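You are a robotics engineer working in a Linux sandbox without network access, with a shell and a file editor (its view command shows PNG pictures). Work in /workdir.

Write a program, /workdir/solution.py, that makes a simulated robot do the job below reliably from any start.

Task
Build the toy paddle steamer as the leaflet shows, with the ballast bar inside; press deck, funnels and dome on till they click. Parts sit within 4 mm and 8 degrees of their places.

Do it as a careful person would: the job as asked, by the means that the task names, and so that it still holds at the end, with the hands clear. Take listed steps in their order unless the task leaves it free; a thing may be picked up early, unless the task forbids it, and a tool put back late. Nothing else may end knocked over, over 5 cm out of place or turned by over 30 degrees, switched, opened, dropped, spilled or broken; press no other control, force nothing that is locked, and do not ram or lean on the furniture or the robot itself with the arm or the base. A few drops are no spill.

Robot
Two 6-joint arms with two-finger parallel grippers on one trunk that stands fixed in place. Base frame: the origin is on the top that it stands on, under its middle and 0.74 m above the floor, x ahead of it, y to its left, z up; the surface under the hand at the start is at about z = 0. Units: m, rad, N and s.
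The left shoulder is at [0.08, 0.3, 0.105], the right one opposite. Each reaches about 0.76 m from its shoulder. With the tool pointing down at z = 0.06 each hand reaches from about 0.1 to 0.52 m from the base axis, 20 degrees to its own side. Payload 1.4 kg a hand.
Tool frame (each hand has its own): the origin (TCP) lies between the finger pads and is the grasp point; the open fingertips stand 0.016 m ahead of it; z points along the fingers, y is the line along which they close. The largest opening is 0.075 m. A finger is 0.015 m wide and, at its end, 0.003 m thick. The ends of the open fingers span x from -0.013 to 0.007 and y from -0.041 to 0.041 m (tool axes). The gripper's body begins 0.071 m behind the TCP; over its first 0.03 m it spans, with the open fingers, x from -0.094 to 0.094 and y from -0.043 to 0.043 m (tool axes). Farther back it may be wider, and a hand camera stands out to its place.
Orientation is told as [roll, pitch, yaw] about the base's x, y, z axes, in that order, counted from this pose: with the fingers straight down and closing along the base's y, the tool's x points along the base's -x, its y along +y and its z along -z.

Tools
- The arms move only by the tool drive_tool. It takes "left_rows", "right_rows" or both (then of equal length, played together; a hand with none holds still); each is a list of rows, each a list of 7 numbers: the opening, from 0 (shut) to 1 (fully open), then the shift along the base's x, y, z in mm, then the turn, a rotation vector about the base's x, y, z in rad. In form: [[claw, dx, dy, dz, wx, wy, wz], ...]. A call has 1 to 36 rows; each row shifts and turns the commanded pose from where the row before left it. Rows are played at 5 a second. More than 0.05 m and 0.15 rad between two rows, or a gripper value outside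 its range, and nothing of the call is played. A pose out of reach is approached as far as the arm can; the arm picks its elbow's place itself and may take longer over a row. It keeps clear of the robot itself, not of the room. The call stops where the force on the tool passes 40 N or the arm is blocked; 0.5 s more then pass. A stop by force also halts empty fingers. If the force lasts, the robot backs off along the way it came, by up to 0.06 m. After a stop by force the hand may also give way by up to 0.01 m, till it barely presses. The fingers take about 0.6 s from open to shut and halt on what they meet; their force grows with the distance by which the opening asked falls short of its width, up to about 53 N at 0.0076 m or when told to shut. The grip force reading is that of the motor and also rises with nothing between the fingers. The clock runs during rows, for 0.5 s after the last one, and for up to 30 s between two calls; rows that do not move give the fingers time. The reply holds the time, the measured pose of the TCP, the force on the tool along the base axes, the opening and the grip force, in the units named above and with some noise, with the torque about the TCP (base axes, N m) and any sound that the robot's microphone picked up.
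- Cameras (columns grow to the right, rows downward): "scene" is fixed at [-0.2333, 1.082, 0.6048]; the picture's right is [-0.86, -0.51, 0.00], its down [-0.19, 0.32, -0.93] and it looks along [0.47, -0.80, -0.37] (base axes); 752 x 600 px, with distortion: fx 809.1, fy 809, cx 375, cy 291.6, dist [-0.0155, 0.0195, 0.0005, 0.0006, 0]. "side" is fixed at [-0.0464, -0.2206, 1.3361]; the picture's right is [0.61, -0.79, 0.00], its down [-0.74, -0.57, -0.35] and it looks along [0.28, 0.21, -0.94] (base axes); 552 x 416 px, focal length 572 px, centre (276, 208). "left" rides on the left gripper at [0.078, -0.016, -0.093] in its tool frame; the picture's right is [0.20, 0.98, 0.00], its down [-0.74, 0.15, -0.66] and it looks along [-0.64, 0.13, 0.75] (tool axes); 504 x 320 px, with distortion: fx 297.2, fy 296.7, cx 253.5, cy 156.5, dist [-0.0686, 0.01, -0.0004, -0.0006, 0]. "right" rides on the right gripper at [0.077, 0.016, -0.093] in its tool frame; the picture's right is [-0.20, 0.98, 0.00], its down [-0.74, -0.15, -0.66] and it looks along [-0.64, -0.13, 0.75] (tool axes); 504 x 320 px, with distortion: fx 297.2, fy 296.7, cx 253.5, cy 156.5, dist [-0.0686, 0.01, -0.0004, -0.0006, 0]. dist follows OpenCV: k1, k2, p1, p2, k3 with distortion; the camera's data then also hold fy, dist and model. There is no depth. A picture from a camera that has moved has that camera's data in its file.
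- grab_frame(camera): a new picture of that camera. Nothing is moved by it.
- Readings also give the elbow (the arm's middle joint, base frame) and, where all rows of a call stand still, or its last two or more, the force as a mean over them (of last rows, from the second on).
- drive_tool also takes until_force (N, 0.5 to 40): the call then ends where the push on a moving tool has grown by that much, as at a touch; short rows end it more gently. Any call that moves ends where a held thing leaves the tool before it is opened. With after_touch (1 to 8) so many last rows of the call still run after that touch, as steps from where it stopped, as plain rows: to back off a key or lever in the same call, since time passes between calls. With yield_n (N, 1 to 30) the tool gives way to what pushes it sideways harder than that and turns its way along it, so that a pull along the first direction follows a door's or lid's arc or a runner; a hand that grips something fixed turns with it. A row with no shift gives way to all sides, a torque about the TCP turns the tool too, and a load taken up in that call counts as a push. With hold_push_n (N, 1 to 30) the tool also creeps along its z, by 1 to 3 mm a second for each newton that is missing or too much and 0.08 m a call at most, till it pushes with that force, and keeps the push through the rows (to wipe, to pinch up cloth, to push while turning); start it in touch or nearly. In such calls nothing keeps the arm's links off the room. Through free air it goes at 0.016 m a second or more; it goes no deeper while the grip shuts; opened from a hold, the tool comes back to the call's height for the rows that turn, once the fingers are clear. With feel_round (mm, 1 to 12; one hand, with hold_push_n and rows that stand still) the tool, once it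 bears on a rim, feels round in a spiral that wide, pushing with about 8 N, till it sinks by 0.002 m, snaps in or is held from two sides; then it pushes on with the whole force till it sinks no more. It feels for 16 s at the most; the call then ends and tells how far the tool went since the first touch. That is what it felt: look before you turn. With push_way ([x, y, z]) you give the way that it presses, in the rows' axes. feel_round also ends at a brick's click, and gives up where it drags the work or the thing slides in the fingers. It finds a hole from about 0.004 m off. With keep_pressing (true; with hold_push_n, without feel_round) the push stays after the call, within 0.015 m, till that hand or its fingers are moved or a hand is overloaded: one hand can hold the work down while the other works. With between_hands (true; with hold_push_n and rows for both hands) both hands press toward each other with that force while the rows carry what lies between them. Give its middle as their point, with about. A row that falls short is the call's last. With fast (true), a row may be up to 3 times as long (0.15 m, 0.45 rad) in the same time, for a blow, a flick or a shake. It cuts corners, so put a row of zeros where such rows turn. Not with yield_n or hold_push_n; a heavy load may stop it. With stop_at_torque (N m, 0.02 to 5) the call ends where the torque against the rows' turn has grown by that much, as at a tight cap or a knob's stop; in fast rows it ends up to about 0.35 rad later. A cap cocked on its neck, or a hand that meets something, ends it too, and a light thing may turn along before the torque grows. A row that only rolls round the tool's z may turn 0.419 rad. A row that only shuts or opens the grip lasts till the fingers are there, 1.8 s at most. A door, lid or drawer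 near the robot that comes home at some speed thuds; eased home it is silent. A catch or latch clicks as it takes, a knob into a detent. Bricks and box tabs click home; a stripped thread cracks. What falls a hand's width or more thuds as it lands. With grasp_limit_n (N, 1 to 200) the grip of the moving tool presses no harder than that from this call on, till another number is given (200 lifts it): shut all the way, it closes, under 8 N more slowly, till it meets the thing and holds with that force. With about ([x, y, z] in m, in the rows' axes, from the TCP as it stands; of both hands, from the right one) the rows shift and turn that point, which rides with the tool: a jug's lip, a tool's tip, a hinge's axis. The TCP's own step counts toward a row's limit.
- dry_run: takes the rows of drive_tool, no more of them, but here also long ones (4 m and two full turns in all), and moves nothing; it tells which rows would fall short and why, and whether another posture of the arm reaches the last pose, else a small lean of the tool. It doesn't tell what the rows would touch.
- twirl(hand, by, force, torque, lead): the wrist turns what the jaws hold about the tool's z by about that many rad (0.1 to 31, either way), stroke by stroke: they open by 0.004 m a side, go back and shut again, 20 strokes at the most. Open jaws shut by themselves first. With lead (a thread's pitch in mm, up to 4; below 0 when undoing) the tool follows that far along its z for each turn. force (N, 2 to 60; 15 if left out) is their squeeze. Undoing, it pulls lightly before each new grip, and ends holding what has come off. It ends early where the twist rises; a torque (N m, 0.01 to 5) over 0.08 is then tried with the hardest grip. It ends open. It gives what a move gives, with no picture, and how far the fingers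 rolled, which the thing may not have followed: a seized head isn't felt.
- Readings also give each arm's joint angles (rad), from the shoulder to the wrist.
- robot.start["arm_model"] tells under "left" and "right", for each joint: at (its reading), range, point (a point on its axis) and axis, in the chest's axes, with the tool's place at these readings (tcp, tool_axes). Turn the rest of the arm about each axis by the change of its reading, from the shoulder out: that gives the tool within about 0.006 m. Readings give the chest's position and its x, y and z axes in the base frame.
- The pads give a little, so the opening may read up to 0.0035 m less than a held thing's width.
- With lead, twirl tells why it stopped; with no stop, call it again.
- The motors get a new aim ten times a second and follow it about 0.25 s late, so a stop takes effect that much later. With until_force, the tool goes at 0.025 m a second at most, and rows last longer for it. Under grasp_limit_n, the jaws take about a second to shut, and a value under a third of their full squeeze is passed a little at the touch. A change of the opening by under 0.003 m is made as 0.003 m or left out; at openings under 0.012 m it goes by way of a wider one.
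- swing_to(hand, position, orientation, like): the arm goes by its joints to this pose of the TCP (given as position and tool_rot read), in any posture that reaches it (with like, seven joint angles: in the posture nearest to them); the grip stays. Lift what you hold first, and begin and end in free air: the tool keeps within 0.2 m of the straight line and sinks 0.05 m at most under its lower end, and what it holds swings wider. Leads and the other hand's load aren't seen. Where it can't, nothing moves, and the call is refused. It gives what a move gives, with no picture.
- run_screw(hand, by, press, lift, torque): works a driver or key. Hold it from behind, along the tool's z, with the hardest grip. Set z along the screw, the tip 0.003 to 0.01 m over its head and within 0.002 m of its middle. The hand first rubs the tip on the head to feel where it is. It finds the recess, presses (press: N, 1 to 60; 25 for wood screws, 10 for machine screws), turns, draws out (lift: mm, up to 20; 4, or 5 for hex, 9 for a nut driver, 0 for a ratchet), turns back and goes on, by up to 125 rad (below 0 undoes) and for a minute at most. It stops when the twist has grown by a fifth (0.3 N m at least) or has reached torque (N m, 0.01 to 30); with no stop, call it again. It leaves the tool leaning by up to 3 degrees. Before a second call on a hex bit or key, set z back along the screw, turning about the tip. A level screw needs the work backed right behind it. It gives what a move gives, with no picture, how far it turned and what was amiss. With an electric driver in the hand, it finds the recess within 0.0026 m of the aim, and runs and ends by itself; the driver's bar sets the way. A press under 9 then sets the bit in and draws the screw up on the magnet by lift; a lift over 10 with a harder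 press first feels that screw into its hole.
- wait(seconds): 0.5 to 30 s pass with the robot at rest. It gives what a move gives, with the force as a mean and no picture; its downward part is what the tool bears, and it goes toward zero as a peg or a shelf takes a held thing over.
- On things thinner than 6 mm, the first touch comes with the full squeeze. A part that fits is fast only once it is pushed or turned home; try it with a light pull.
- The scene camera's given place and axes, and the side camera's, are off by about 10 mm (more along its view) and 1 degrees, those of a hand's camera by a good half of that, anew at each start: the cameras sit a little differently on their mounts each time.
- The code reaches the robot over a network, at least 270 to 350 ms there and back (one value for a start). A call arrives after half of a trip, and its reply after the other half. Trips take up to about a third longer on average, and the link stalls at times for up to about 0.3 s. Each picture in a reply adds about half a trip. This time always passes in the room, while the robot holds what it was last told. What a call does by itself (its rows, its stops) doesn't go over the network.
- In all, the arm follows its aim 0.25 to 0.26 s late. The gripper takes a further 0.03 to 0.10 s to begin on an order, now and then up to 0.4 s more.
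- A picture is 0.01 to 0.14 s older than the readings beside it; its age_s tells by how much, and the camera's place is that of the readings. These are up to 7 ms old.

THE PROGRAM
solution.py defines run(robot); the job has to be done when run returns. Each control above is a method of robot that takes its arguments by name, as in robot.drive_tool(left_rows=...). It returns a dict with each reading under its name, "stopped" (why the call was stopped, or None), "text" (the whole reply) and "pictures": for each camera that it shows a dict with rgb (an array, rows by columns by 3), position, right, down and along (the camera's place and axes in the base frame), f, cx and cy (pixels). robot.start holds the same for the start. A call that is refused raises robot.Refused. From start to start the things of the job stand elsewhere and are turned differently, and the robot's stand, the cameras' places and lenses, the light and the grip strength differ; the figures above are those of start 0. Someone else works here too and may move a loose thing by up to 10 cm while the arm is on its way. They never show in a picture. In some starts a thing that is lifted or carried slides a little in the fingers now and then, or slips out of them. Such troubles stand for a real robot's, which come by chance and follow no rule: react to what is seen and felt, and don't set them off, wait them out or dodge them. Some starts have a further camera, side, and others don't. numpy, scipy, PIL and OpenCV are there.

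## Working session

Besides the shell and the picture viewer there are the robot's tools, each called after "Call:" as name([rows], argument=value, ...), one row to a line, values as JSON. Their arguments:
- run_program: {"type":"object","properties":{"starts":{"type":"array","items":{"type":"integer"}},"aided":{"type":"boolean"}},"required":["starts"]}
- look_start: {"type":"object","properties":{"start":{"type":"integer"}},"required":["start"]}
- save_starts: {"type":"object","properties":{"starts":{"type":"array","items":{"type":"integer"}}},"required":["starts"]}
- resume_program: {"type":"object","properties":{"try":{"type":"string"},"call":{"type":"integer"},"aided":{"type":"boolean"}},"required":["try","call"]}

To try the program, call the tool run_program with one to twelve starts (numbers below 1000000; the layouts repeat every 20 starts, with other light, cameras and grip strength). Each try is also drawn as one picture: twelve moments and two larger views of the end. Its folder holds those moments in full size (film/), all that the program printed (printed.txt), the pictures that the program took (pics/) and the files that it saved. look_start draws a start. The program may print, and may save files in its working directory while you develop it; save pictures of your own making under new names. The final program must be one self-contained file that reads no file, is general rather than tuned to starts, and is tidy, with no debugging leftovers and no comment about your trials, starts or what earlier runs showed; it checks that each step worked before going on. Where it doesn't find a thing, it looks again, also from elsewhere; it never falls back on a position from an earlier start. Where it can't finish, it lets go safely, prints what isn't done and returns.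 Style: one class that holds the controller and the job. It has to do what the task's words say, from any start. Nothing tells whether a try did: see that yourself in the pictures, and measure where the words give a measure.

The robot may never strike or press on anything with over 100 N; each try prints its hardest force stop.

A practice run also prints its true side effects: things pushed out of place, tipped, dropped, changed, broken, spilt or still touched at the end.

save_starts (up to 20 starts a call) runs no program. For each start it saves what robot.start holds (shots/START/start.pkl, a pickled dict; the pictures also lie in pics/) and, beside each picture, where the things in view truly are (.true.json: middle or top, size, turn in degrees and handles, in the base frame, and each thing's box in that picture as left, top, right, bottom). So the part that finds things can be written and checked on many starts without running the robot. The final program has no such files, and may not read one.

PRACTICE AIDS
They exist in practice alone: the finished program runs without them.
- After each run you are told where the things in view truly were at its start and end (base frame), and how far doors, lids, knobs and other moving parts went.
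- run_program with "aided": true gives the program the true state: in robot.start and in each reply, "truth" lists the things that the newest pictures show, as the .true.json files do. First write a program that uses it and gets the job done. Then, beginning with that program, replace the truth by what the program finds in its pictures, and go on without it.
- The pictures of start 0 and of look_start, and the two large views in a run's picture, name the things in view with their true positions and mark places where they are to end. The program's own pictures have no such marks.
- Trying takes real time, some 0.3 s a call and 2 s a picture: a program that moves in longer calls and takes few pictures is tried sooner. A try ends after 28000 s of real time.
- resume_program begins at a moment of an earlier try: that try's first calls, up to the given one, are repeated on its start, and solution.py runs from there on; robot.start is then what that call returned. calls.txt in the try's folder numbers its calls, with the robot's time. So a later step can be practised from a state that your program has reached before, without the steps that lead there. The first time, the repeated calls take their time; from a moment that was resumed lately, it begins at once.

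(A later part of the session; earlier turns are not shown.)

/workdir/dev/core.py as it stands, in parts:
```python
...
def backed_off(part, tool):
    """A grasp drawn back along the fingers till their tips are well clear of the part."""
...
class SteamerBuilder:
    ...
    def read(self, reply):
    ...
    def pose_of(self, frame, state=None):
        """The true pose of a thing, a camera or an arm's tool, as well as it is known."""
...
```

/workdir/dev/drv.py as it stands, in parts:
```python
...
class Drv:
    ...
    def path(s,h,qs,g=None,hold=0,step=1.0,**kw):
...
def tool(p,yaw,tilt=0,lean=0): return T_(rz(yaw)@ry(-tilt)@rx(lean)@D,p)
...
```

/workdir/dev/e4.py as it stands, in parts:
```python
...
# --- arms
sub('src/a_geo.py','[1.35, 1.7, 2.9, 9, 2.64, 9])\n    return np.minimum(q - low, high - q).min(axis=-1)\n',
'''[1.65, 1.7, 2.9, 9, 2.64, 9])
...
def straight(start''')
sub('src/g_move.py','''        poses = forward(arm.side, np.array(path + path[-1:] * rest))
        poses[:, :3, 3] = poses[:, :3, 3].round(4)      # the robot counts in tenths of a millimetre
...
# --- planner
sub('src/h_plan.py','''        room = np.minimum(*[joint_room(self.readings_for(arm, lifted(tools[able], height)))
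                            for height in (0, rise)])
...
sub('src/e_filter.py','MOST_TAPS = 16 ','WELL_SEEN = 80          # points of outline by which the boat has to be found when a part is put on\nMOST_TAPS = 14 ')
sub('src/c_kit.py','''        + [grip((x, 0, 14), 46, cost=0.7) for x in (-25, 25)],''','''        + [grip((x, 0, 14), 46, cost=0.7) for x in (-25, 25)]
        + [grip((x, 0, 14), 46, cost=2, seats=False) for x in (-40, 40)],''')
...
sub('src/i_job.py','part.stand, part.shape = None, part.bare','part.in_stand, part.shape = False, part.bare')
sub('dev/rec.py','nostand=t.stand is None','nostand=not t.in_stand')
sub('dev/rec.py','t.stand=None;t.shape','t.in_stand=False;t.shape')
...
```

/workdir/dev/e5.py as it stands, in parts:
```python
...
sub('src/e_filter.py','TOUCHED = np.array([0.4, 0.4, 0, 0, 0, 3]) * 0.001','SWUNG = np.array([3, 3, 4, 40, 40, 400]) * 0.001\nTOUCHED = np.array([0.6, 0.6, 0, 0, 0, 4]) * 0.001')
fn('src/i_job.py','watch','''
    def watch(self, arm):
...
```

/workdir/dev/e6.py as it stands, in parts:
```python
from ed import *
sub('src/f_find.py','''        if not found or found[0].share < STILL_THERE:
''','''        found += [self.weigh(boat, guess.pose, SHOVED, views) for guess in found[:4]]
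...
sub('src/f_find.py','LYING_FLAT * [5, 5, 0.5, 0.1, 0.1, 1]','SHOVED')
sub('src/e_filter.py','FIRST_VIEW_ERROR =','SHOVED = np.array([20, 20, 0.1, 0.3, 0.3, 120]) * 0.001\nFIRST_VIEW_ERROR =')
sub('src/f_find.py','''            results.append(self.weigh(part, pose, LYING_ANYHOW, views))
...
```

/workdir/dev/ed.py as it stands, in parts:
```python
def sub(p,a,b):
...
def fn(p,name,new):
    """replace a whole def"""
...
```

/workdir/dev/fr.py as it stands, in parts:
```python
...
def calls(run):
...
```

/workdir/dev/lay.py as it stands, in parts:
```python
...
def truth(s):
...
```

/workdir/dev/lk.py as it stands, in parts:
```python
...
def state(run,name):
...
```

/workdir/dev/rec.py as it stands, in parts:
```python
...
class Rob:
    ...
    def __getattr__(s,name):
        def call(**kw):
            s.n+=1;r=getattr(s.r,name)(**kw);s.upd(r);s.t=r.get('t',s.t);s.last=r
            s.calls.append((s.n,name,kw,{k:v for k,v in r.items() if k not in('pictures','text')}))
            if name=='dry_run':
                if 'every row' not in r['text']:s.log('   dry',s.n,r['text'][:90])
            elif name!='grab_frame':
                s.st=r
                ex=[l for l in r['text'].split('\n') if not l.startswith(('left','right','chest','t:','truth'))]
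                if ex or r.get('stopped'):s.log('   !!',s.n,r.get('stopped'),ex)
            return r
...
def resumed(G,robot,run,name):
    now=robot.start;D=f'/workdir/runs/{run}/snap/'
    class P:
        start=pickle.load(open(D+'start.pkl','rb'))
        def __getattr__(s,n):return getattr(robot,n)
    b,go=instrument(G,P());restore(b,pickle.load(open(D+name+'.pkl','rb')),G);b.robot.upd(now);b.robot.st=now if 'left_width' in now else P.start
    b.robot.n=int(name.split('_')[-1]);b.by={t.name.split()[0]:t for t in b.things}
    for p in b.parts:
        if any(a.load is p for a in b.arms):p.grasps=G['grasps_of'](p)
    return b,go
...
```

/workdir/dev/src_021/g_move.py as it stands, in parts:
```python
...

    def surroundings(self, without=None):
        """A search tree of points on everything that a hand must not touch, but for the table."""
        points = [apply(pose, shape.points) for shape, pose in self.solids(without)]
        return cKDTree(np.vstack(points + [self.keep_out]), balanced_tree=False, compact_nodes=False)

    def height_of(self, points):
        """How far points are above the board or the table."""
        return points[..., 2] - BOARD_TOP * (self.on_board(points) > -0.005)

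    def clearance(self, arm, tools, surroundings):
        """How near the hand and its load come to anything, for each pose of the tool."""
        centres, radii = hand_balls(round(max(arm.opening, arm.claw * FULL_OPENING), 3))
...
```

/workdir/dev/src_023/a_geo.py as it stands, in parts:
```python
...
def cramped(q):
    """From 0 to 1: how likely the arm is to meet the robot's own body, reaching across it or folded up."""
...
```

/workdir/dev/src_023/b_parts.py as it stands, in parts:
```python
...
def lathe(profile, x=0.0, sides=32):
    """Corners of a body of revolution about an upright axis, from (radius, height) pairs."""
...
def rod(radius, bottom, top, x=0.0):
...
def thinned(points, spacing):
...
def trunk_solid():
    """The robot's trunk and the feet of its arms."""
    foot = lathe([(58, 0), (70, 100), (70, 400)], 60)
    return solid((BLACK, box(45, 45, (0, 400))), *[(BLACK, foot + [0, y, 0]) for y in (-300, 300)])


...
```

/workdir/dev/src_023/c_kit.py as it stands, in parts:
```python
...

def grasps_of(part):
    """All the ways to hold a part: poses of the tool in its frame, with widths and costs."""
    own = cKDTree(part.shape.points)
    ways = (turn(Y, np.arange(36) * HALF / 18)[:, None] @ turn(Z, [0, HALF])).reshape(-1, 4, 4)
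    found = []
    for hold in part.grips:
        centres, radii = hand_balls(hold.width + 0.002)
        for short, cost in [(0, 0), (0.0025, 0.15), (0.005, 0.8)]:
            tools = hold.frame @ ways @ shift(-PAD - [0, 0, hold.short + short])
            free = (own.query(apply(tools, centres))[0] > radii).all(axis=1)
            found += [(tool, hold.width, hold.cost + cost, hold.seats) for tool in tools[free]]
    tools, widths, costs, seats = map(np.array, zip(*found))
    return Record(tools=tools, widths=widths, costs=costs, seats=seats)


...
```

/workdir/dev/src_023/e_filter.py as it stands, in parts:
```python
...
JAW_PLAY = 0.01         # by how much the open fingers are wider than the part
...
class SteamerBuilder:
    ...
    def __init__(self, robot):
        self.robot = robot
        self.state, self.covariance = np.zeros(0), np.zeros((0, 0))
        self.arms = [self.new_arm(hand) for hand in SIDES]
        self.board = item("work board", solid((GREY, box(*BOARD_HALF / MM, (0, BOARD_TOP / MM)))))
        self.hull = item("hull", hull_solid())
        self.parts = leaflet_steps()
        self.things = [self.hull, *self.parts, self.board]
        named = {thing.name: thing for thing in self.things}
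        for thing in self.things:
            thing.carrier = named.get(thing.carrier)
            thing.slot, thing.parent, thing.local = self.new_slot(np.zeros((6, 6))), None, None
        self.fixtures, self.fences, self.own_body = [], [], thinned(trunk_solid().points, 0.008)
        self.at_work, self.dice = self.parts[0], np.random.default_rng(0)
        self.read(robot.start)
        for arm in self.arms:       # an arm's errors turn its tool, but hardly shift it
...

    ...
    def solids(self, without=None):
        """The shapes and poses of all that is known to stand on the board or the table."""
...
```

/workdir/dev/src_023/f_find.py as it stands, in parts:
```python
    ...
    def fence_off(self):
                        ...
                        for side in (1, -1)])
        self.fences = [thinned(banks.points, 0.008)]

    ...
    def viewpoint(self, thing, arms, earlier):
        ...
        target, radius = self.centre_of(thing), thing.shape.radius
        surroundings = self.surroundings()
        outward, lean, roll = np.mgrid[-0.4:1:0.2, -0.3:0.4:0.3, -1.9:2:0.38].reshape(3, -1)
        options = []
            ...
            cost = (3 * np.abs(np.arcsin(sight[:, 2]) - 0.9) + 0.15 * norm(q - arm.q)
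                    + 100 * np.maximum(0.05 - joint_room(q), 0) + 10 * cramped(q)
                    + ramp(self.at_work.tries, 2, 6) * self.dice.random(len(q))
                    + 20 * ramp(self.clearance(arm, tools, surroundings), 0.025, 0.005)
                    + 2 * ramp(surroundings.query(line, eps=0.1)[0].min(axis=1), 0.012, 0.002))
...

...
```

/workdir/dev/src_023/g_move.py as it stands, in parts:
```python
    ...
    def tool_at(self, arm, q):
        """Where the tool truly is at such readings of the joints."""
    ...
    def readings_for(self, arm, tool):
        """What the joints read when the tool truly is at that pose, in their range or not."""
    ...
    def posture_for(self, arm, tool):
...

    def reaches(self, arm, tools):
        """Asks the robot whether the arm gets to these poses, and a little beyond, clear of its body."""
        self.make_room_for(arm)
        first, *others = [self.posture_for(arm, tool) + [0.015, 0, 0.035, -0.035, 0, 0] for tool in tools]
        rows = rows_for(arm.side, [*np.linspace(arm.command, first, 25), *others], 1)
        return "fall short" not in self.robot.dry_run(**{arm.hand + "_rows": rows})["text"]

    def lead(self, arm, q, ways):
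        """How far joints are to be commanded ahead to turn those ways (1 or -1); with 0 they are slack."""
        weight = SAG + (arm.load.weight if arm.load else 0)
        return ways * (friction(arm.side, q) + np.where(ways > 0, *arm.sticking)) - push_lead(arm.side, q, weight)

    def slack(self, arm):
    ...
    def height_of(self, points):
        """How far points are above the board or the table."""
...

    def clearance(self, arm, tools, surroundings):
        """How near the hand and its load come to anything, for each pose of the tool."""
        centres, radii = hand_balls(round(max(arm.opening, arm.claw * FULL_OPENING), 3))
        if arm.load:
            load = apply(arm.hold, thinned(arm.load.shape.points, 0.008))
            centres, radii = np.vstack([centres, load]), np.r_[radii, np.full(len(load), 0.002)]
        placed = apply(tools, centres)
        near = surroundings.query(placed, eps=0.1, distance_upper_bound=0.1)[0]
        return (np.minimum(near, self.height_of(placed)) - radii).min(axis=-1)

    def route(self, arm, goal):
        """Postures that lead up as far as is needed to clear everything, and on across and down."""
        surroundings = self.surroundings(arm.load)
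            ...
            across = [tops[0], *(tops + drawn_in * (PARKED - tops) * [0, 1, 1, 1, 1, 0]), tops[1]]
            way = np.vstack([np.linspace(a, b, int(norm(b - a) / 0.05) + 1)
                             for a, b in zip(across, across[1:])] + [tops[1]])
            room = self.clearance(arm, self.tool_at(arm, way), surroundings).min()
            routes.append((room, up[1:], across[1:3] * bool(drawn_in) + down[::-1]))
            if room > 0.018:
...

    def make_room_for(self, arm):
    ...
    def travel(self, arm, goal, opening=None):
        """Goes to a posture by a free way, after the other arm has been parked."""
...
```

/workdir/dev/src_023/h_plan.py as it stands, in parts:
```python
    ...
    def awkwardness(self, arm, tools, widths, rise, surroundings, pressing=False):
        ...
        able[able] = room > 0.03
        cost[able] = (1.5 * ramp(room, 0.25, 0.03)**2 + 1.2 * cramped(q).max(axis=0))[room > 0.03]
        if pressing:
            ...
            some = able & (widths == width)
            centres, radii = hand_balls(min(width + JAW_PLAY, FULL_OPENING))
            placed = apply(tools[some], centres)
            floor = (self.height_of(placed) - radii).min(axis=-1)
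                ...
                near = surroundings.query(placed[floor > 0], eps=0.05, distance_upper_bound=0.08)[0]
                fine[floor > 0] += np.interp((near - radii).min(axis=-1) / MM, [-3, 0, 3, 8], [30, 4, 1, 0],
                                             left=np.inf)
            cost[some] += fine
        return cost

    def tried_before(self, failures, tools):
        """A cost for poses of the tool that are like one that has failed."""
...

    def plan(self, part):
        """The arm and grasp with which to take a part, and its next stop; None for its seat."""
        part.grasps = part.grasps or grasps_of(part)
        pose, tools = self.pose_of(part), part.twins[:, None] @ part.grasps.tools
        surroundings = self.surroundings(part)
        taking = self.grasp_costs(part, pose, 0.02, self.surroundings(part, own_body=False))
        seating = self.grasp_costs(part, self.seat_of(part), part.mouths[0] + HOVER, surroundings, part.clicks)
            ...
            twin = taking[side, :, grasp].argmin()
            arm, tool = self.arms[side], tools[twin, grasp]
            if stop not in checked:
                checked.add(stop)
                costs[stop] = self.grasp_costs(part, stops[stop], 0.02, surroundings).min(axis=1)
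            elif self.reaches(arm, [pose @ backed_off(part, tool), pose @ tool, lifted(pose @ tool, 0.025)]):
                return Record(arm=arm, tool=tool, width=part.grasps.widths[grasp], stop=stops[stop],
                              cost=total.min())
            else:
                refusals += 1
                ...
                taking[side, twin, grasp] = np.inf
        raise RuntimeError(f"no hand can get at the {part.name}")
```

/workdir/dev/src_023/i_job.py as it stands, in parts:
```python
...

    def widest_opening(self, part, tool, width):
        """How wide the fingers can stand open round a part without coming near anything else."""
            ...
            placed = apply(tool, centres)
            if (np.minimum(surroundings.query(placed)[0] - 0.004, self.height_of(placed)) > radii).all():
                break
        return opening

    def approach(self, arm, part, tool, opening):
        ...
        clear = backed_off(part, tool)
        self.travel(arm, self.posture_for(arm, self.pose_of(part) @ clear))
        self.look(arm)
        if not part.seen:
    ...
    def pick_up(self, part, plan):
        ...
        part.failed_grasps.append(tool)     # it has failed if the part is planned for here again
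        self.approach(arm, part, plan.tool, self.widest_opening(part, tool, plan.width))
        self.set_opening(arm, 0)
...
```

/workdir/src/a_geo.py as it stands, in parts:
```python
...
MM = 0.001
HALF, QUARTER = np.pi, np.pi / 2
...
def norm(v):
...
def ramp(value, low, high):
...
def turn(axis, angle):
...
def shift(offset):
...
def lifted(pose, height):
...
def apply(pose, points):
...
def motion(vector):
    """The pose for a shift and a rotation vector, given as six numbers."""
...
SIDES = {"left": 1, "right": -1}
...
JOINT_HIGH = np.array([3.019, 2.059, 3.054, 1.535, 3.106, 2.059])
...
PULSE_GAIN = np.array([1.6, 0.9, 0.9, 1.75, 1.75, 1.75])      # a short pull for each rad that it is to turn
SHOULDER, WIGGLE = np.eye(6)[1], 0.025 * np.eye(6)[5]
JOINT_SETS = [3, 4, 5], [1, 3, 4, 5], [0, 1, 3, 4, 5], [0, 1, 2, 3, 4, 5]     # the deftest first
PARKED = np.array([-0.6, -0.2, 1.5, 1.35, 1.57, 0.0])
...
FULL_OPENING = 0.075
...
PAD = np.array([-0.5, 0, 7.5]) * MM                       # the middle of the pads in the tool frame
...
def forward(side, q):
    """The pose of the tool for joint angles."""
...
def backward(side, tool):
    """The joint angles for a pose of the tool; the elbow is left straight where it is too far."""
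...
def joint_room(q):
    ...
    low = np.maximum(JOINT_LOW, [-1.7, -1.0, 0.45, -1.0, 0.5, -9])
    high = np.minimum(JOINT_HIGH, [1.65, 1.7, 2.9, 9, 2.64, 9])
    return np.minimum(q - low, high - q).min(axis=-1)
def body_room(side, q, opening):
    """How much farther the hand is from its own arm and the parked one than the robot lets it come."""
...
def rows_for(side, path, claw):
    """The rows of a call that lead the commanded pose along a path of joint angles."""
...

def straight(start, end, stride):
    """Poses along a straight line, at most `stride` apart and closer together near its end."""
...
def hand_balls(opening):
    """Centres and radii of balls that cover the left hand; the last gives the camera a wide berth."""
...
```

```bash
cd /workdir/dev; cat > e7.py <<'E'
from ed import *
sub('src/a_geo.py','''    high = np.minimum(JOINT_HIGH, [1.65, 1.7''','''    high = np.minimum(JOINT_HIGH, [1.55, 1.7''')
sub('src/a_geo.py','''SHOULDER, WIGGLE =''','''OVERSHOOT = np.array([12, 0, 25, -20, 0, 0]) * 0.001          # how far a command may lie beyond its goal
SHOULDER, WIGGLE =''')
sub('src/b_parts.py','''lathe([(58, 0), (70, 100), (70, 400)], 60)''','''rod(42, 0, 150, 60)''')
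fn('src/g_move.py','reaches','''
    def reaches(self, arm, tools):
        """Asks the robot whether the arm gets to these poses, one after the other, clear of its body."""
        self.make_room_for(arm)
        first, *others = [self.posture_for(arm, tool) for tool in tools]
        up, onward = self.route(arm, first)
        if self.own_room(arm, self.tool_at(arm, np.array(onward + others)), 0.05).min() < -0.002:
            return False
        way = subdivided([arm.q, *up, *onward], 0.3)[-33:]
        rows = rows_for(arm.side, [arm.command, *way[1:], *np.add([first, *others], OVERSHOOT)], 1)
        return "fall short" not in self.robot.dry_run(**{arm.hand + "_rows": rows})["text"]
''')
sub('src/a_geo.py','''def straight(start''','''def subdivided(postures, stride):
    """A path of joint angles, filled in with steps no longer than `stride`."""
    legs = [np.linspace(a, b, int(norm(b - a) / stride) + 2)[1:] for a, b in zip(postures, postures[1:])]
    return np.vstack([postures[0], *legs])


def straight(start''')
fn('src/g_move.py','surroundings','''
    def surroundings(self, without=None):
        """A search tree of points on everything that a hand must not touch, but for the table."""
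        points = [apply(pose, shape.points) for shape, pose in self.solids(without)]
        return cKDTree(np.vstack(points + self.fences), balanced_tree=False, compact_nodes=False)

    def own_room(self, arm, tools, opening):
        """How much nearer the hand may come to the robot itself, by its readings as well as in truth."""
        return np.minimum(body_room(arm.side, self.readings_for(arm, tools) + OVERSHOOT, opening),
                          body_room(arm.side, backward(arm.side, tools), opening) + 0.004)
''')
fn('src/g_move.py','clearance','''
    def clearance(self, arm, tools, surroundings):
        """How near the hand and its load come to anything, for each pose of the tool."""
        opening = round(max(arm.opening, arm.claw * FULL_OPENING), 3)
        centres, radii = hand_balls(opening)
        if arm.load:
            load = apply(arm.hold, thinned(arm.load.shape.points, 0.008))
            centres, radii = np.vstack([centres, load]), np.r_[radii, np.full(len(load), 0.002)]
        placed = apply(tools, centres)
        near = np.minimum(surroundings.query(placed, eps=0.1, distance_upper_bound=0.1)[0], self.height_of(placed))
        return np.minimum((near - radii).min(axis=-1), self.own_room(arm, tools, opening) + 0.008)
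''')
sub('src/g_move.py','''            way = np.vstack([np.linspace(a, b, int(norm(b - a) / 0.05) + 1)
                             for a, b in zip(across, across[1:])] + [tops[1]])
            room = self.clearance(arm, self.tool_at(arm, way), surroundings).min()
''','''            room = min(self.clearance(arm, self.tool_at(arm, subdivided(across, 0.06)), surroundings).min(),
                       self.own_room(arm, self.tool_at(arm, np.array(up + down)), 0.05).min() + 0.018)
''')
sub('src/e_filter.py','''        self.fixtures, self.fences, self.own_body = [], [], thinned(trunk_solid().points, 0.008)''','''        self.fixtures, self.fences = [], [thinned(trunk_solid().points, 0.008)]''')
sub('src/f_find.py','''self.fences = [thinned(banks.points, 0.008)]''','''self.fences.append(thinned(banks.points, 0.008))''')
sub('src/f_find.py',''' + 10 * cramped(q)
''','''
''')
sub('src/h_plan.py','''        cost[able] = (1.5 * ramp(room, 0.25, 0.03)**2 + 1.2 * cramped(q).max(axis=0))[room > 0.03]''','''        cost[able] = 1.5 * ramp(room[room > 0.03], 0.25, 0.03)**2''')
sub('src/h_plan.py','''                fine[floor > 0] += np.interp((near - radii).min(axis=-1) / MM, [-3, 0, 3, 8], [30, 4, 1, 0],
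                                             left=np.inf)
''','''                fine[floor > 0] += np.interp((near - radii).min(axis=-1) / MM, [-3, 0, 3, 8], [30, 4, 1, 0],
                                             left=np.inf)
                free = np.isfinite(fine)
                own = self.own_room(arm, lifted(tools[some][free, None], [0, rise, 0.05]), opening).min(axis=1)
                fine[free] += np.interp(own / MM, [0, 5, 15], [2.5, 0.8, 0], left=np.inf)
''')
sub('src/h_plan.py','''            centres, radii = hand_balls(min(width + JAW_PLAY, FULL_OPENING))
''','''            opening = min(width + JAW_PLAY, FULL_OPENING)
            centres, radii = hand_balls(opening)
''')
sub('src/h_plan.py','self.surroundings(part, own_body=False)','surroundings')
sub('src/h_plan.py','''        raise RuntimeError(f"no hand can get at the {part.name}")''','''        if askew:
            raise RuntimeError(f"no hand can get at the {part.name}")
        return self.plan(part, askew=True)''')
sub('src/h_plan.py','''    def plan(self, part):''','''    def plan(self, part, askew=False):''')
sub('src/h_plan.py','''part.grasps = part.grasps or grasps_of(part)''','''part.grasps = grasps_of(part, askew)''')
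fn('src/c_kit.py','grasps_of','''
def grasps_of(part, askew):
    """All the ways to hold a part: poses of the tool in its frame, with widths and costs.

    With `askew`, there are also some whose jaws are not square to it, to get it out of a tight spot.
    """
    own = cKDTree(part.shape.points)
    ways = (turn(Y, np.arange(36) * HALF / 18)[:, None] @ turn(Z, [0, HALF])).reshape(-1, 4, 4)
    found = []
    for hold in part.grips:
        centres, radii = hand_balls(hold.width + 0.002)
        for short, cost in [(0, 0), (0.0025, 0.15), (0.005, 0.8)]:
            tools = hold.frame @ ways @ shift(-PAD - [0, 0, hold.short + short])
            free = (own.query(apply(tools, centres))[0] > radii).all(axis=1)
            found += [(tool, hold.width, hold.cost + cost, hold.seats) for tool in tools[free]]
    if askew:
        found += [(tool @ skew, width + 0.002, cost + 1, False) for tool, width, cost, _ in found
                  for skew in shift(PAD) @ turn(X, [-0.22, 0.22]) @ shift(-PAD)]
    tools, widths, costs, seats = map(np.array, zip(*found))
    return Record(tools=tools, widths=widths, costs=costs, seats=seats)
''')
sub('dev/rec.py',"G['grasps_of'](p)","G['grasps_of'](p,False)")
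sub('dev/rec.py',"r['text'][:90]","__import__('re').sub(r'(\\d+, ){3,}','.. ',r['text'])[:130]")
E
python e7.py; sh mk.sh; grep -n "def rod" -A3 ../src/b_parts.py; export OMP_NUM_THREADS=1; (timeout 560 python pl.py 023_start66 023_start74 023_start71 023_start63 023_start61 > /tmp/a.txt 2>&1 & timeout 560 python pl.py 023_start72 023_start73 023_start75 023_start77 023_start79 > /tmp/b.txt 2>&1; wait); cat /tmp/a.txt /tmp/b.txt
```

```text
24:def rod(radius, bottom, top, x=0.0):
25-    return lathe([(radius, bottom), (radius, top)], x)
26-
27-
Traceback (most recent call last):
  File "/workdir/dev/pl.py", line 10, in <module>
    seen.add(name);b=state(run,'plan_'+n);p=b.by[name.split()[0]];b.reaches=lambda arm,tools:True;t=time.time()
                     ~~~~~^^^^^^^^^^^^^^^
  File "/workdir/dev/lk.py", line 18, in state
    b=builder(run);S=pickle.load(open(f'/workdir/runs/{run}/snap/{name}.pkl','rb'));rec.restore(b,S,vars(core));b.S=S;b.by={t.name.split()[0]:t for t in b.things};return b
                                 ~~~~^^^^^^^^^^^^^^^^^^^^^^^^^^^^^^^^^^^^^^^^^^^^^
FileNotFoundError: [Errno 2] No such file or directory: '/workdir/runs/023_start66/snap/plan_59.pkl'
Traceback (most recent call last):
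  File "/workdir/dev/pl.py", line 10, in <module>
    seen.add(name);b=state(run,'plan_'+n);p=b.by[name.split()[0]];b.reaches=lambda arm,tools:True;t=time.time()
                     ~~~~~^^^^^^^^^^^^^^^
  File "/workdir/dev/lk.py", line 18, in state
    b=builder(run);S=pickle.load(open(f'/workdir/runs/{run}/snap/{name}.pkl','rb'));rec.restore(b,S,vars(core));b.S=S;b.by={t.name.split()[0]:t for t in b.things};return b
                                 ~~~~^^^^^^^^^^^^^^^^^^^^^^^^^^^^^^^^^^^^^^^^^^^^^
FileNotFoundError: [Errno 2] No such file or directory: '/workdir/runs/023_start72/snap/plan_59.pkl'
```

```bash
cd /workdir/dev; cat > pl.py <<'E'
"""plan from snapshots with a fake dry_run: pl.py run ..."""
from lk import *
np.set_printoptions(precision=2,suppress=True,linewidth=170)
import re
for run in sys.argv[1:]:
    seen=set();tot=0
    for m in re.finditer(r'plan ([a-z ]+) #(\d+)(?:x(\d+))? (\w+ cost ([\d.]+) w\d+ tilt \d+) stop (.)',open(f'../runs/{run}/log.txt').read()):
        name,n=m[1],int(m[2])-int(m[3] or 1)
        if name in seen:continue
        seen.add(name);b=state(run,'plan_%d'%n);p=b.by[name.split()[0]];t=time.time()
        asked=[0];b.make_room_for=lambda arm:asked.append(1);b.robot.dry_run=lambda **k:dict(text='')
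        try:r=b.plan(p);T=b.pose_of(p)@r.tool;new='%s cost %.2f w%.0f tilt %.0f'%(r.arm.hand,r.cost,r.width*1000,np.degrees(np.arccos(-T[2,2])))
        except RuntimeError as e:print(run,name,e,sum(asked),'%.1fs'%(time.time()-t));continue
        tot+=time.time()-t
        if abs(r.cost-float(m[5]))>.3 or sum(asked)>1:print(run[-2:],name,m[4],m[6]=='(','->',new,r.stop is not None,'own %.0f'%(b.own_room(r.arm,T,.05)*1000),'asked',sum(asked),'%.1fs'%(time.time()-t))
    print('  total %.0f'%tot)
E
export OMP_NUM_THREADS=1; (timeout 560 python pl.py 023_start66 023_start74 023_start71 023_start63 023_start61 > /tmp/a.txt 2>&1 & timeout 560 python pl.py 023_start72 023_start73 023_start75 023_start77 023_start79 > /tmp/b.txt 2>&1; wait); cat /tmp/a.txt /tmp/b.txt
```

```text
66 cabin left cost 6.79 w46 tilt 31 True -> left cost 8.81 w48 tilt 19 True own 5 asked 1 2.5s
  total 8
74 ballast bar left cost 8.53 w60 tilt 30 True -> left cost 5.41 w60 tilt 10 True own 25 asked 1 3.1s
74 rear funnel right cost 2.83 w22 tilt 40 False -> right cost 2.26 w22 tilt 40 False own 122 asked 1 0.9s
  total 11
71 lifebuoy right cost 6.68 w33 tilt 15 False -> right cost 1.75 w33 tilt 7 False own 22 asked 1 1.0s
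71 cabin right cost 0.74 w46 tilt 10 False -> right cost 0.43 w46 tilt 10 False own 99 asked 1 0.4s
71 rear funnel right cost 5.14 w22 tilt 10 False -> right cost 3.94 w22 tilt 10 False own 156 asked 1 1.0s
  total 9
63 barrel right cost 7.13 w20 tilt 15 True -> right cost 6.78 w20 tilt 10 True own 41 asked 1 2.9s
63 wheelhouse right cost 5.27 w32 tilt 41 True -> right cost 6.64 w32 tilt 21 True own -2 asked 1 0.4s
  total 12
61 lifebuoy right cost 7.09 w33 tilt 3 True -> right cost 9.18 w33 tilt 22 True own 17 asked 1 2.0s
  total 12
72 ballast bar left cost 1.10 w20 tilt 0 False -> left cost 0.71 w20 tilt 0 False own 47 asked 1 0.5s
72 front funnel right cost 4.64 w22 tilt 30 False -> right cost 3.97 w22 tilt 30 False own 20 asked 1 0.9s
72 dome right cost 1.23 w38 tilt 22 False -> right cost 2.07 w38 tilt 22 False own 5 asked 1 0.6s
  total 10
73 front funnel left cost 5.99 w22 tilt 10 False -> left cost 4.79 w22 tilt 10 False own 159 asked 1 2.2s
73 wheelhouse right cost 6.21 w32 tilt 17 True -> right cost 5.61 w32 tilt 27 True own 12 asked 1 0.3s
  total 11
75 ballast bar left cost 6.36 w60 tilt 22 True -> left cost 5.37 w20 tilt 1 True own 15 asked 1 2.0s
75 barrel right cost 1.30 w20 tilt 30 False -> right cost 0.21 w20 tilt 10 False own 18 asked 1 1.1s
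  total 12
77 lifebuoy right cost 2.11 w33 tilt 10 False -> right cost 1.70 w33 tilt 10 False own 22 asked 1 1.2s
  total 11
79 rear funnel right cost 2.62 w22 tilt 40 False -> right cost 2.30 w22 tilt 40 False own 160 asked 1 1.0s
  total 10
```

```bash
cd /workdir/dev; cat > q7.py <<'E'
from lk import *
import re
np.set_printoptions(precision=2,suppress=True,linewidth=170)
out=[]
for f in sorted(glob.glob('../runs/023*/calls.pkl')):
    run=f.split('/')[2];log=open(f'../runs/{run}/log.txt').read()
    bad={int(m[1]):[int(x) for x in re.findall(r'\d+',m[2])] for m in re.finditer(r'dry (\d+) \w+ hand would fall short: row ([\d, ]+)',log)}
    cmd=None
    for n,name,kw,r in pickle.load(open(f,'rb')):
        if os.path.exists(f'../runs/{run}/snap/plan_{n-1}.pkl'):
            S=pickle.load(open(f'../runs/{run}/snap/plan_{n-1}.pkl','rb'));cmd={a['hand']:a['command'] for a in S['arms']}
        h='left' if 'left_rows' in kw else 'right'
        if name=='drive_tool' and cmd:cmd[h]=PARKED+[0,0,0,0,0,0.]; cmd[h]=None
        if name=='dry_run' and cmd[h] is not None:
            T=forward(SIDES[h],cmd[h]);Ts=[]
            for row in kw[h+'_rows']:
                p=T[:3,3]+np.array(row[1:4])*MM;T=motion([0,0,0,*row[4:]])@T;T[:3,3]=p;Ts.append(T)
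            q=backward(SIDES[h],np.array(Ts));out.append((run,n,SIDES[h],q,bad.get(n,[])))
pickle.dump(out,open('dry23.pkl','wb'))
last=None
for run,n,s,q,rows in out:
    d=body_room(s,q,0.075)*1000;d6=body_room(s,q,0.05)*1000
    if run[-2:]=='66' or (run==last and n%7 and rows):continue
    last=run
    k=rows[0]-1 if rows else d.argmin()
    print(run[-2:],n,rows[:1],d[max(k-1,0):k+1].round(),d6[k].round(),q[k],forward(s,q[k])[:3,3].round(3))
E
OMP_NUM_THREADS=1 python q7.py | awk '!/\[\]/ || NR%6==0'
```

```text
61 196 [24] [  3. -29.] -29.0 [1.31 0.96 0.77 1.31 1.52 1.81] [ 0.14 -0.22  0.04]
61 203 [24] [-24. -62.] -50.0 [1.56 1.02 0.71 1.19 2.08 0.65] [ 0.12 -0.21  0.03]
61 229 [] [118.] 118.0 [-0.54 -0.17  1.46  1.33  1.58  0.06] [0.29 0.44 0.26]
61 475 [] [112.] 112.0 [-0.55 -0.15  1.46  1.37  1.58  0.06] [0.29 0.44 0.25]
63 149 [] [116. 116.] 116.0 [ 0.19  0.23  1.54  1.28  1.59 -0.13] [0.37 0.25 0.13]
63 423 [] [111.] 111.0 [-0.56 -0.19  1.49  1.34  1.53 -0.05] [ 0.29 -0.44  0.26]
63 581 [4] [-4. -9.] 2.0 [ 0.04 -0.23  2.23  1.48  1.61  0.87] [ 0.16 -0.27  0.1 ]
63 659 [] [149.] 149.0 [-0.11  0.62  1.22  1.33  1.61  1.4 ] [ 0.47 -0.31  0.07]
65 238 [] [62. 62.] 62.0 [-0.17 -0.07  2.12  1.    1.59  0.1 ] [ 0.28 -0.34  0.07]
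65 520 [] [103. 101.] 101.0 [-0.46  0.33  1.67  1.28  1.41 -0.19] [ 0.32 -0.41  0.08]
71 59 [] [25. 23.] 23.0 [ 0.46 -0.23  2.26  0.99  1.55 -0.06] [0.23 0.21 0.06]
71 196 [25] [-24. -23.] -11.0 [-1.4  -0.62  2.7   1.02  1.51  1.64] [ 0.13 -0.41  0.01]
71 203 [6] [ 1. -0.] 8.0 [-1.05 -0.42  2.4   1.23  1.59  0.79] [ 0.14 -0.39  0.07]
71 210 [15] [-10. -19.] -19.0 [-0.91 -0.42  2.44  1.11  1.58  0.06] [ 0.13 -0.39  0.05]
71 217 [25] [10. -5.] -5.0 [-1.02 -0.07  2.39  0.99  1.46 -0.39] [ 0.14 -0.42  0.01]
71 224 [25] [10. -5.] -5.0 [-1.02 -0.07  2.39  0.99  1.46 -0.39] [ 0.14 -0.42  0.01]
71 231 [16] [ -8. -14.] -14.0 [-0.8  -0.32  2.4   1.12  1.65  0.05] [ 0.14 -0.4   0.05]
71 238 [25] [-21. -18.] -6.0 [-1.14 -0.57  2.65  1.06  1.67  1.9 ] [ 0.14 -0.41  0.02]
71 245 [25] [-21. -18.] -6.0 [-1.14 -0.57  2.65  1.06  1.67  1.9 ] [ 0.14 -0.41  0.02]
71 252 [25] [-19. -15.] -5.0 [-1.14 -0.76  2.73  0.91  1.68  1.14] [ 0.14 -0.41  0.02]
71 259 [25] [-19. -15.] -5.0 [-1.14 -0.76  2.73  0.91  1.68  1.14] [ 0.14 -0.41  0.02]
71 266 [16] [1. 2.] 9.0 [-1.27 -0.55  2.53  1.05  1.47  0.66] [ 0.14 -0.41  0.05]
71 294 [25] [-23. -23.] -11.0 [-1.4  -0.62  2.7   1.02  1.5   1.64] [ 0.14 -0.41  0.01]
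71 301 [25] [-32. -31.] -20.0 [-1.39 -0.62  2.7   1.06  1.49  1.9 ] [ 0.14 -0.41  0.02]
71 308 [8] [3. 5.] 11.0 [-0.93 -0.43  2.43  1.18  1.64  0.69] [ 0.14 -0.38  0.06]
71 315 [25] [-3. -1.] 3.0 [-1.37 -0.63  2.7   0.85  1.45  0.66] [ 0.13 -0.41  0.01]
71 322 [25] [-3. -1.] 3.0 [-1.37 -0.63  2.7   0.85  1.45  0.66] [ 0.13 -0.41  0.01]
71 543 [] [145.] 145.0 [0.46 0.58 1.31 1.43 1.6  1.05] [ 0.36 -0.12  0.07]
72 146 [] [146. 143.] 143.0 [ 0.19  0.38  1.42  1.2   1.88 -0.16] [0.43 0.29 0.12]
72 442 [] [10.  8.] 8.0 [ 0.08 -0.46  2.52  0.73  1.29 -0.49] [ 0.25 -0.26  0.04]
73 151 [] [144.] 144.0 [-0.    0.67  0.9   1.45  1.91  1.74] [0.53 0.31 0.13]
73 457 [] [162.] 162.0 [ 0.65  0.57  1.26  1.06  1.27 -1.91] [0.44 0.   0.09]
73 637 [24] [ -0. -47.] -36.0 [1.49 0.79 1.12 0.65 2.01 0.14] [ 0.17 -0.24  0.06]
73 708 [] [147. 146.] 146.0 [ 0.16  0.89  0.85  1.29  1.49 -0.16] [ 0.52 -0.22  0.05]
74 91 [15] [ -7. -11.] -11.0 [-0.5  -0.31  2.39  1.15  1.68  0.1 ] [0.16 0.37 0.05]
74 98 [17] [-3. -6.] -6.0 [-0.45 -0.19  2.34  1.18  1.71  0.03] [0.16 0.37 0.05]
74 105 [25] [24. 19.] 25.0 [-1.04 -0.2   2.51  0.97  1.5   0.58] [0.15 0.39 0.01]
74 112 [12] [-11. -13.] -2.0 [-0.9  -0.49  2.46  1.28  1.62  1.45] [0.16 0.37 0.06]
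74 117 [] [-25. -25.] -16.0 [-0.18 -0.74  2.64  1.15  2.1   1.42] [0.16 0.36 0.04]
74 147 [18] [ -2. -11.] -11.0 [-0.62 -0.31  2.4   1.15  1.6   0.08] [0.15 0.37 0.05]
74 154 [25] [-48. -48.] -38.0 [-1.33 -0.8   2.77  1.1   1.42  1.87] [0.15 0.39 0.02]
74 161 [25] [24. 20.] 26.0 [-1.04 -0.2   2.51  0.97  1.5   0.57] [0.15 0.39 0.01]
74 168 [25] [-48. -48.] -38.0 [-1.33 -0.8   2.77  1.1   1.42  1.87] [0.15 0.39 0.02]
74 175 [10] [-6. -8.] 0.0 [-1.02 -0.39  2.37  1.33  1.41  0.57] [0.15 0.35 0.08]
74 182 [15] [-10. -13.] -1.0 [-0.43 -0.49  2.47  1.26  1.93  1.56] [0.16 0.37 0.05]
74 384 [] [23. 13.] 13.0 [ 0.12 -0.17  2.38  0.87  1.57  0.09] [ 0.24 -0.27  0.02]
74 748 [] [147.] 147.0 [-0.04  0.55  1.34  1.39  1.28 -0.93] [ 0.41 -0.3   0.07]
75 59 [17] [-15. -18.] -18.0 [ 0.54 -0.43  2.41  1.04  1.53 -0.12] [0.18 0.22 0.06]
75 63 [17] [-15. -18.] -18.0 [ 0.54 -0.43  2.41  1.04  1.53 -0.12] [0.18 0.22 0.06]
75 132 [] [76. 76.] 76.0 [ 0.68 -0.06  2.    1.09  1.49 -0.1 ] [0.24 0.14 0.09]
75 450 [] [163.] 163.0 [ 0.41  0.43  1.46  1.    1.58 -1.01] [ 0.46 -0.17  0.09]
75 678 [] [47. 44.] 44.0 [ 0.38 -0.1   1.97  1.35  1.67 -0.1 ] [ 0.24 -0.25  0.12]
77 189 [25] [ -5. -20.] -20.0 [-0.49 -0.18  2.45  1.01  1.57  0.06] [ 0.17 -0.35  0.02]
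77 231 [] [132. 131.] 131.0 [-0.21  0.32  1.7   1.08  1.57 -0.06] [ 0.37 -0.37  0.06]
77 463 [] [95. 93.] 93.0 [-0.03  0.08  1.97  1.02  1.29 -0.22] [0.32 0.27 0.07]
78 100 [] [90. 84.] 96.0 [ 0.53 -0.13  2.21  1.02  1.54 -1.09] [0.27 0.22 0.06]
78 378 [] [145.] 145.0 [0.31 0.6  1.06 1.42 1.58 1.83] [ 0.47 -0.12  0.12]
78 748 [] [66. 66.] 66.0 [ 0.36 -0.07  1.92  1.27  1.29 -0.18] [ 0.25 -0.19  0.12]
79 273 [] [75.] 86.0 [-0.13 -0.35  2.18  1.12  1.5   1.11] [0.27 0.28 0.11]
79 562 [] [131. 131.] 131.0 [-0.17  0.24  1.8   0.99  1.63 -0.1 ] [ 0.37 -0.37  0.06]
```

```bash
cd /workdir/dev; cat > e7.py <<'E'
from ed import *
sub('src/g_move.py','def reaches(self, arm, tools):','def reaches(self, arm, tools, opening):')
sub('src/g_move.py','np.array(onward + others)), 0.05).min() < -0.002','np.array(onward + others)), opening).min() < -0.002')
sub('src/g_move.py','''        rows = rows_for(arm.side, [arm.command, *way[1:], *np.add([first, *others], OVERSHOOT)], 1)
''','''        path = [arm.command, *way[1:], *np.add([first, *others], OVERSHOOT)]
        rows = rows_for(arm.side, path, opening / FULL_OPENING)
''')
sub('src/h_plan.py','''            arm, tool = self.arms[side], tools[twin, grasp]
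''','''            arm, tool, width = self.arms[side], tools[twin, grasp], part.grasps.widths[grasp]
            way = [pose @ backed_off(part, tool), pose @ tool, lifted(pose @ tool, 0.025)]
''')
sub('src/h_plan.py','''            elif self.reaches(arm, [pose @ backed_off(part, tool), pose @ tool, lifted(pose @ tool, 0.025)]):
                return Record(arm=arm, tool=tool, width=part.grasps.widths[grasp], stop=stops[stop],
                              cost=total.min())
''','''            elif self.reaches(arm, way, min(width + JAW_PLAY, FULL_OPENING)):
                return Record(arm=arm, tool=tool, width=width, stop=stops[stop], cost=total.min())
''')
sub('src/i_job.py','def widest_opening(self, part, tool, width):','def widest_opening(self, arm, part, tool, width):')
sub('src/i_job.py','self.widest_opening(part, tool','self.widest_opening(arm, part, tool')
sub('src/i_job.py','''            if (np.minimum(surroundings.query(placed)[0] - 0.004, self.height_of(placed)) > radii).all():
''','''            room = np.minimum(surroundings.query(placed)[0] - 0.004, self.height_of(placed))
            if (room > radii).all() and self.own_room(arm, tool, opening) > 0.008:
''')
sub('src/i_job.py','''        self.travel(arm, self.posture_for(arm, self.pose_of(part) @ clear))
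''','''        roomy = self.own_room(arm, self.pose_of(part) @ clear, FULL_OPENING) > 0.015
        self.travel(arm, self.posture_for(arm, self.pose_of(part) @ clear), FULL_OPENING if roomy else opening)
''')
E
python e7.py; sh mk.sh; cd ..; sed -n 498,530p runs/023_start65/log.txt | cut -c1-250; grep -n "mast" runs/023_start65/log.txt | sed -n '14,200p' | grep -E "plan|examine|inspect|EXC|put_aside|inhand" | sed -E 's/(hull|wheel|deck|lifebu|barrel|cabin|roof|funnel|wheelh|dome):[0-9./]+ //g' | cut -c1-200 | head -60
```

```text
   look right mast #558 hull:0.76/2/284 wheel:0.61/0/12 deck:0.82/0/13 barrel:0.57/0/25 cabin:0.87/0/18 roof:0.49/0/8
   look right mast #560 hull:0.75/0/108
   recognise mast #560 0.77:37t@275,-260 0.34:-12t@261,-246 0.20:-42t@265,-272
  examine mast #560x4 True [ 275.7 -261.3   48.7] y0 t1 truth [ 275. -260.   49.] y-90 t0 est-true [ 0.7 -1.3 -0.3]
 plan mast #561 right cost 0.04 w15 tilt 9 stop None
 > pick_up mast #561 t=1167
  look right #563 hull:0.76/1/132 deck:0.76/0/13 barrel:0.61/1/33 cabin:0.69/0/11 roof:0.75/4/20 !dome:0.07/0/12 mast:0.66/0/65
  glide right #564 miss [-1.   0.2 -0.9 -4.1 -0.   0.6] F[3.2 1.1 2.2] w40.8
  glide right #565 miss [-0.8  0.7  0.4 -3.7 -1.2 10.3] F[-1.7  0.6  2.5] w40.8
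  look right #566 hull:0.75/1/167 deck:0.77/0/21 barrel:0.79/2/89 cabin:0.87/0/14 roof:0.77/4/36 wheelh:0.77/1/18 mast:0.71/0/90
  line_up right 0.001 #567 miss [  0.2   0.7   0.6 -15.    3.8  -0.8]
  set_opening right 0 #568 F[-1.1 -1.8  0.3] w14.5 g55
  glide right #569 miss [ 0.4 -0.9 -2.  -3.2  2.5  2.4] F[-1.2  0.6 -4.4] w14.5
 > carry right hull #569 t=1190
 > enter right 0.018 #571 t=1202
  look right #572 hull:0.88/4/124 deck:0.80/5/48 barrel:0.78/6/50 !mast:0.39/1/80 | inhand [0. 0. 0.] [0. 0. 0.] off [ 1.3 -2.1 34.3] 10
  EXC enter right 0.018 RuntimeError('the mast has shifted in the fingers')
> recover #572 t=1202
 > clear_off #572 t=1202
  set_opening right 0 #574 F[5.3 1.5 3.5] w14.5 g55
 > check_boat #575 t=1210
  look left #577 hull:0.93/2/208 wheel:0.78/0/16 deck:0.87/1/48 lifebu:0.80/0/43 !cabin:0.11/0/23 roof:0.68/1/71 funnel:0.85/1/94 funnel:0.47/0/61 wheelh:0.48/0/23 dome:0.84/0/29
  look left #579 hull:0.76/1/353 wheel:0.76/0/21 deck:0.71/0/39 lifebu:0.75/0/17 barrel:0.46/0/43 cabin:0.89/1/98 roof:0.74/0/71 funnel:0.93/1/82 funnel:0.98/1/80 wheelh:0.88/2/46 dome:0.95/0/31
  look left #581 hull:0.77/1/428 wheel:0.60/1/108 deck:0.53/0/42 lifebu:0.76/0/30 cabin:0.87/1/79 roof:0.76/0/69 funnel:0.75/1/64 funnel:0.69/0/54 wheelh:0.73/0/40 dome:0.58/0/24
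  look left #583 hull:0.74/1/366 wheel:0.71/1/93 deck:0.58/0/42 lifebu:0.70/0/35 cabin:0.76/0/82 roof:0.77/1/67 funnel:0.93/1/73 funnel:0.78/1/47 wheelh:0.65/0/24 dome:0.63/0/22
> mount mast #583 t=1230
 > carry right hull #583 t=1230
 > enter right 0.018 #585 t=1242
  look right #586 hull:0.84/2/149 deck:0.86/2/47 barrel:0.81/4/50 !mast:0.36/1/77 | inhand [0. 0. 0.] [0. 0. 0.] off [ 2.5  0.4 36.5] 13
  EXC enter right 0.018 RuntimeError('the mast has shifted in the fingers')
> recover #586 t=1242
 > clear_off #586 t=1242
  set_opening right 0 #588 F[ 4.3 -0.2  2.5] w14.5 g54
502: plan mast #561 right cost 0.04 w15 tilt 9 stop None
513:  look right #572 !mast:0.39/1/80 | inhand [0. 0. 0.] [0. 0. 0.] off [ 1.3 -2.1 34.3] 10
514:  EXC enter right 0.018 RuntimeError('the mast has shifted in the fingers')
526:  look right #586 !mast:0.36/1/77 | inhand [0. 0. 0.] [0. 0. 0.] off [ 2.5  0.4 36.5] 13
527:  EXC enter right 0.018 RuntimeError('the mast has shifted in the fingers')
546:   look right #611 mast:0.62/2/79 | inhand [-0.7  0.1 -0.1] [ -1.3 -17.8  -0.2] off [ 82.8 -70.2 -10.8] 23
557:  examine mast #622x4 True [ 274.8 -261.3   50.2] y165 t1 truth [ 275. -260.   49.] y73 t0 est-true [-0.2 -1.3  1.2]
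558: plan mast #623 right cost 0.05 w15 tilt 9 stop None
569:  look right #636 !mast:0.41/0/79 | inhand [-0. -0. -0.] [-0. -0. -0.] off [ 1.4 -0.3 36.6] 13
570:  EXC enter right 0.018 RuntimeError('the mast has shifted in the fingers')
586:  look right #655 mast:0.47/1/74 | inhand [-0.3 -0.1 -0.1] [2.8 5.8 0.5] off [ 2.5  0.3 37. ] 9
588:  look right #662 !mast:0.37/1/75 | inhand [0. 0. 0.] [0. 0. 0.] off [-1.1  0.6 24.8] 16
589:  EXC enter right 0.018 RuntimeError('the mast has shifted in the fingers')
601:   look right #676 mast:0.65/1/75 | inhand [-0.2 -0.1 -0.1] [2.4 5.2 0.4] off [ 82.  -70.9 -10.5] 13
612:  examine mast #686x4 True [ 300.5 -236.1   23.3] y143 t103 truth [ 299. -234.   23.] y154 t103 est-true [ 1.5 -2.1  0.3]
613: plan mast #687 right cost 9.53 w15 tilt 17 stop (array([ 444. , -427.8,   12.7]), np.float64(0.1))
624:  look right #697 mast:0.80/4/113 | inhand [-1.1  0.2 -0.1] [ 1.8 32.1  5.4] off [209.7  93.1 -52.4] 1541
635:  examine mast #709x4 True [ 441.8 -386.8   14.9] y-177 t86 truth [ 440. -385.   16.] y178 t86 est-true [ 1.8 -1.8 -1.1]
636: plan mast #710 right cost 2.78 w15 tilt 36 stop None
642:  EXC pick_up mast RuntimeError('the mast is not between the fingers')
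656:  examine mast #734x5 True [ 441.9 -385.7   15.2] y179 t89 truth [ 440. -385.   16.] y178 t86 est-true [ 1.9 -0.7 -0.8]
657: plan mast #735 right cost 4.49 w15 tilt 29 stop None
668:  look right #749 mast:0.64/2/115 | inhand [ 0.2 -0.2 -0.4] [ -0.1 -14.5   0.1] off [ 2.1  0.3 33.5] 10
670:  look right #758 mast:0.69/0/112 | inhand [ 0.1 -0.1 -0.1] [ 0.3  0.6 -0.5] off [-2.5 -0.6 25.1] 24
672:  look right #761 mast:0.68/1/113 | inhand [ 0.2 -0.1 -0.3] [  1.6 -11.7  -2.6] off [-0.4 -0.4 24.8] 27
674:  look right #765 mast:0.70/0/110 | inhand [ 0.2 -0.1 -0.1] [ 1.3  0.2 -2. ] off [ 0.1 -0.1 25.1] 22
676:  look right #768 !mast:0.63/0/108 | inhand [ 0.1 -0.1 -0. ] [-1.   1.5  1.5] off [ 0.   1.6 13. ] 18
679:  look right #772 mast:0.63/1/86 | inhand [-0.  -0.2 -0.1] [ 0.8  9.9 -1.3] off [-0.1  3.3  0.5] 43
686: inspect mast right #779x4 None off [0.4 0.5 0.4] 14 [ 346.2 -179.7   87.3] y-89 t1 truth [ 345. -179.   87.] y42 t0 est-true [ 1.2 -0.7  0.3]
```

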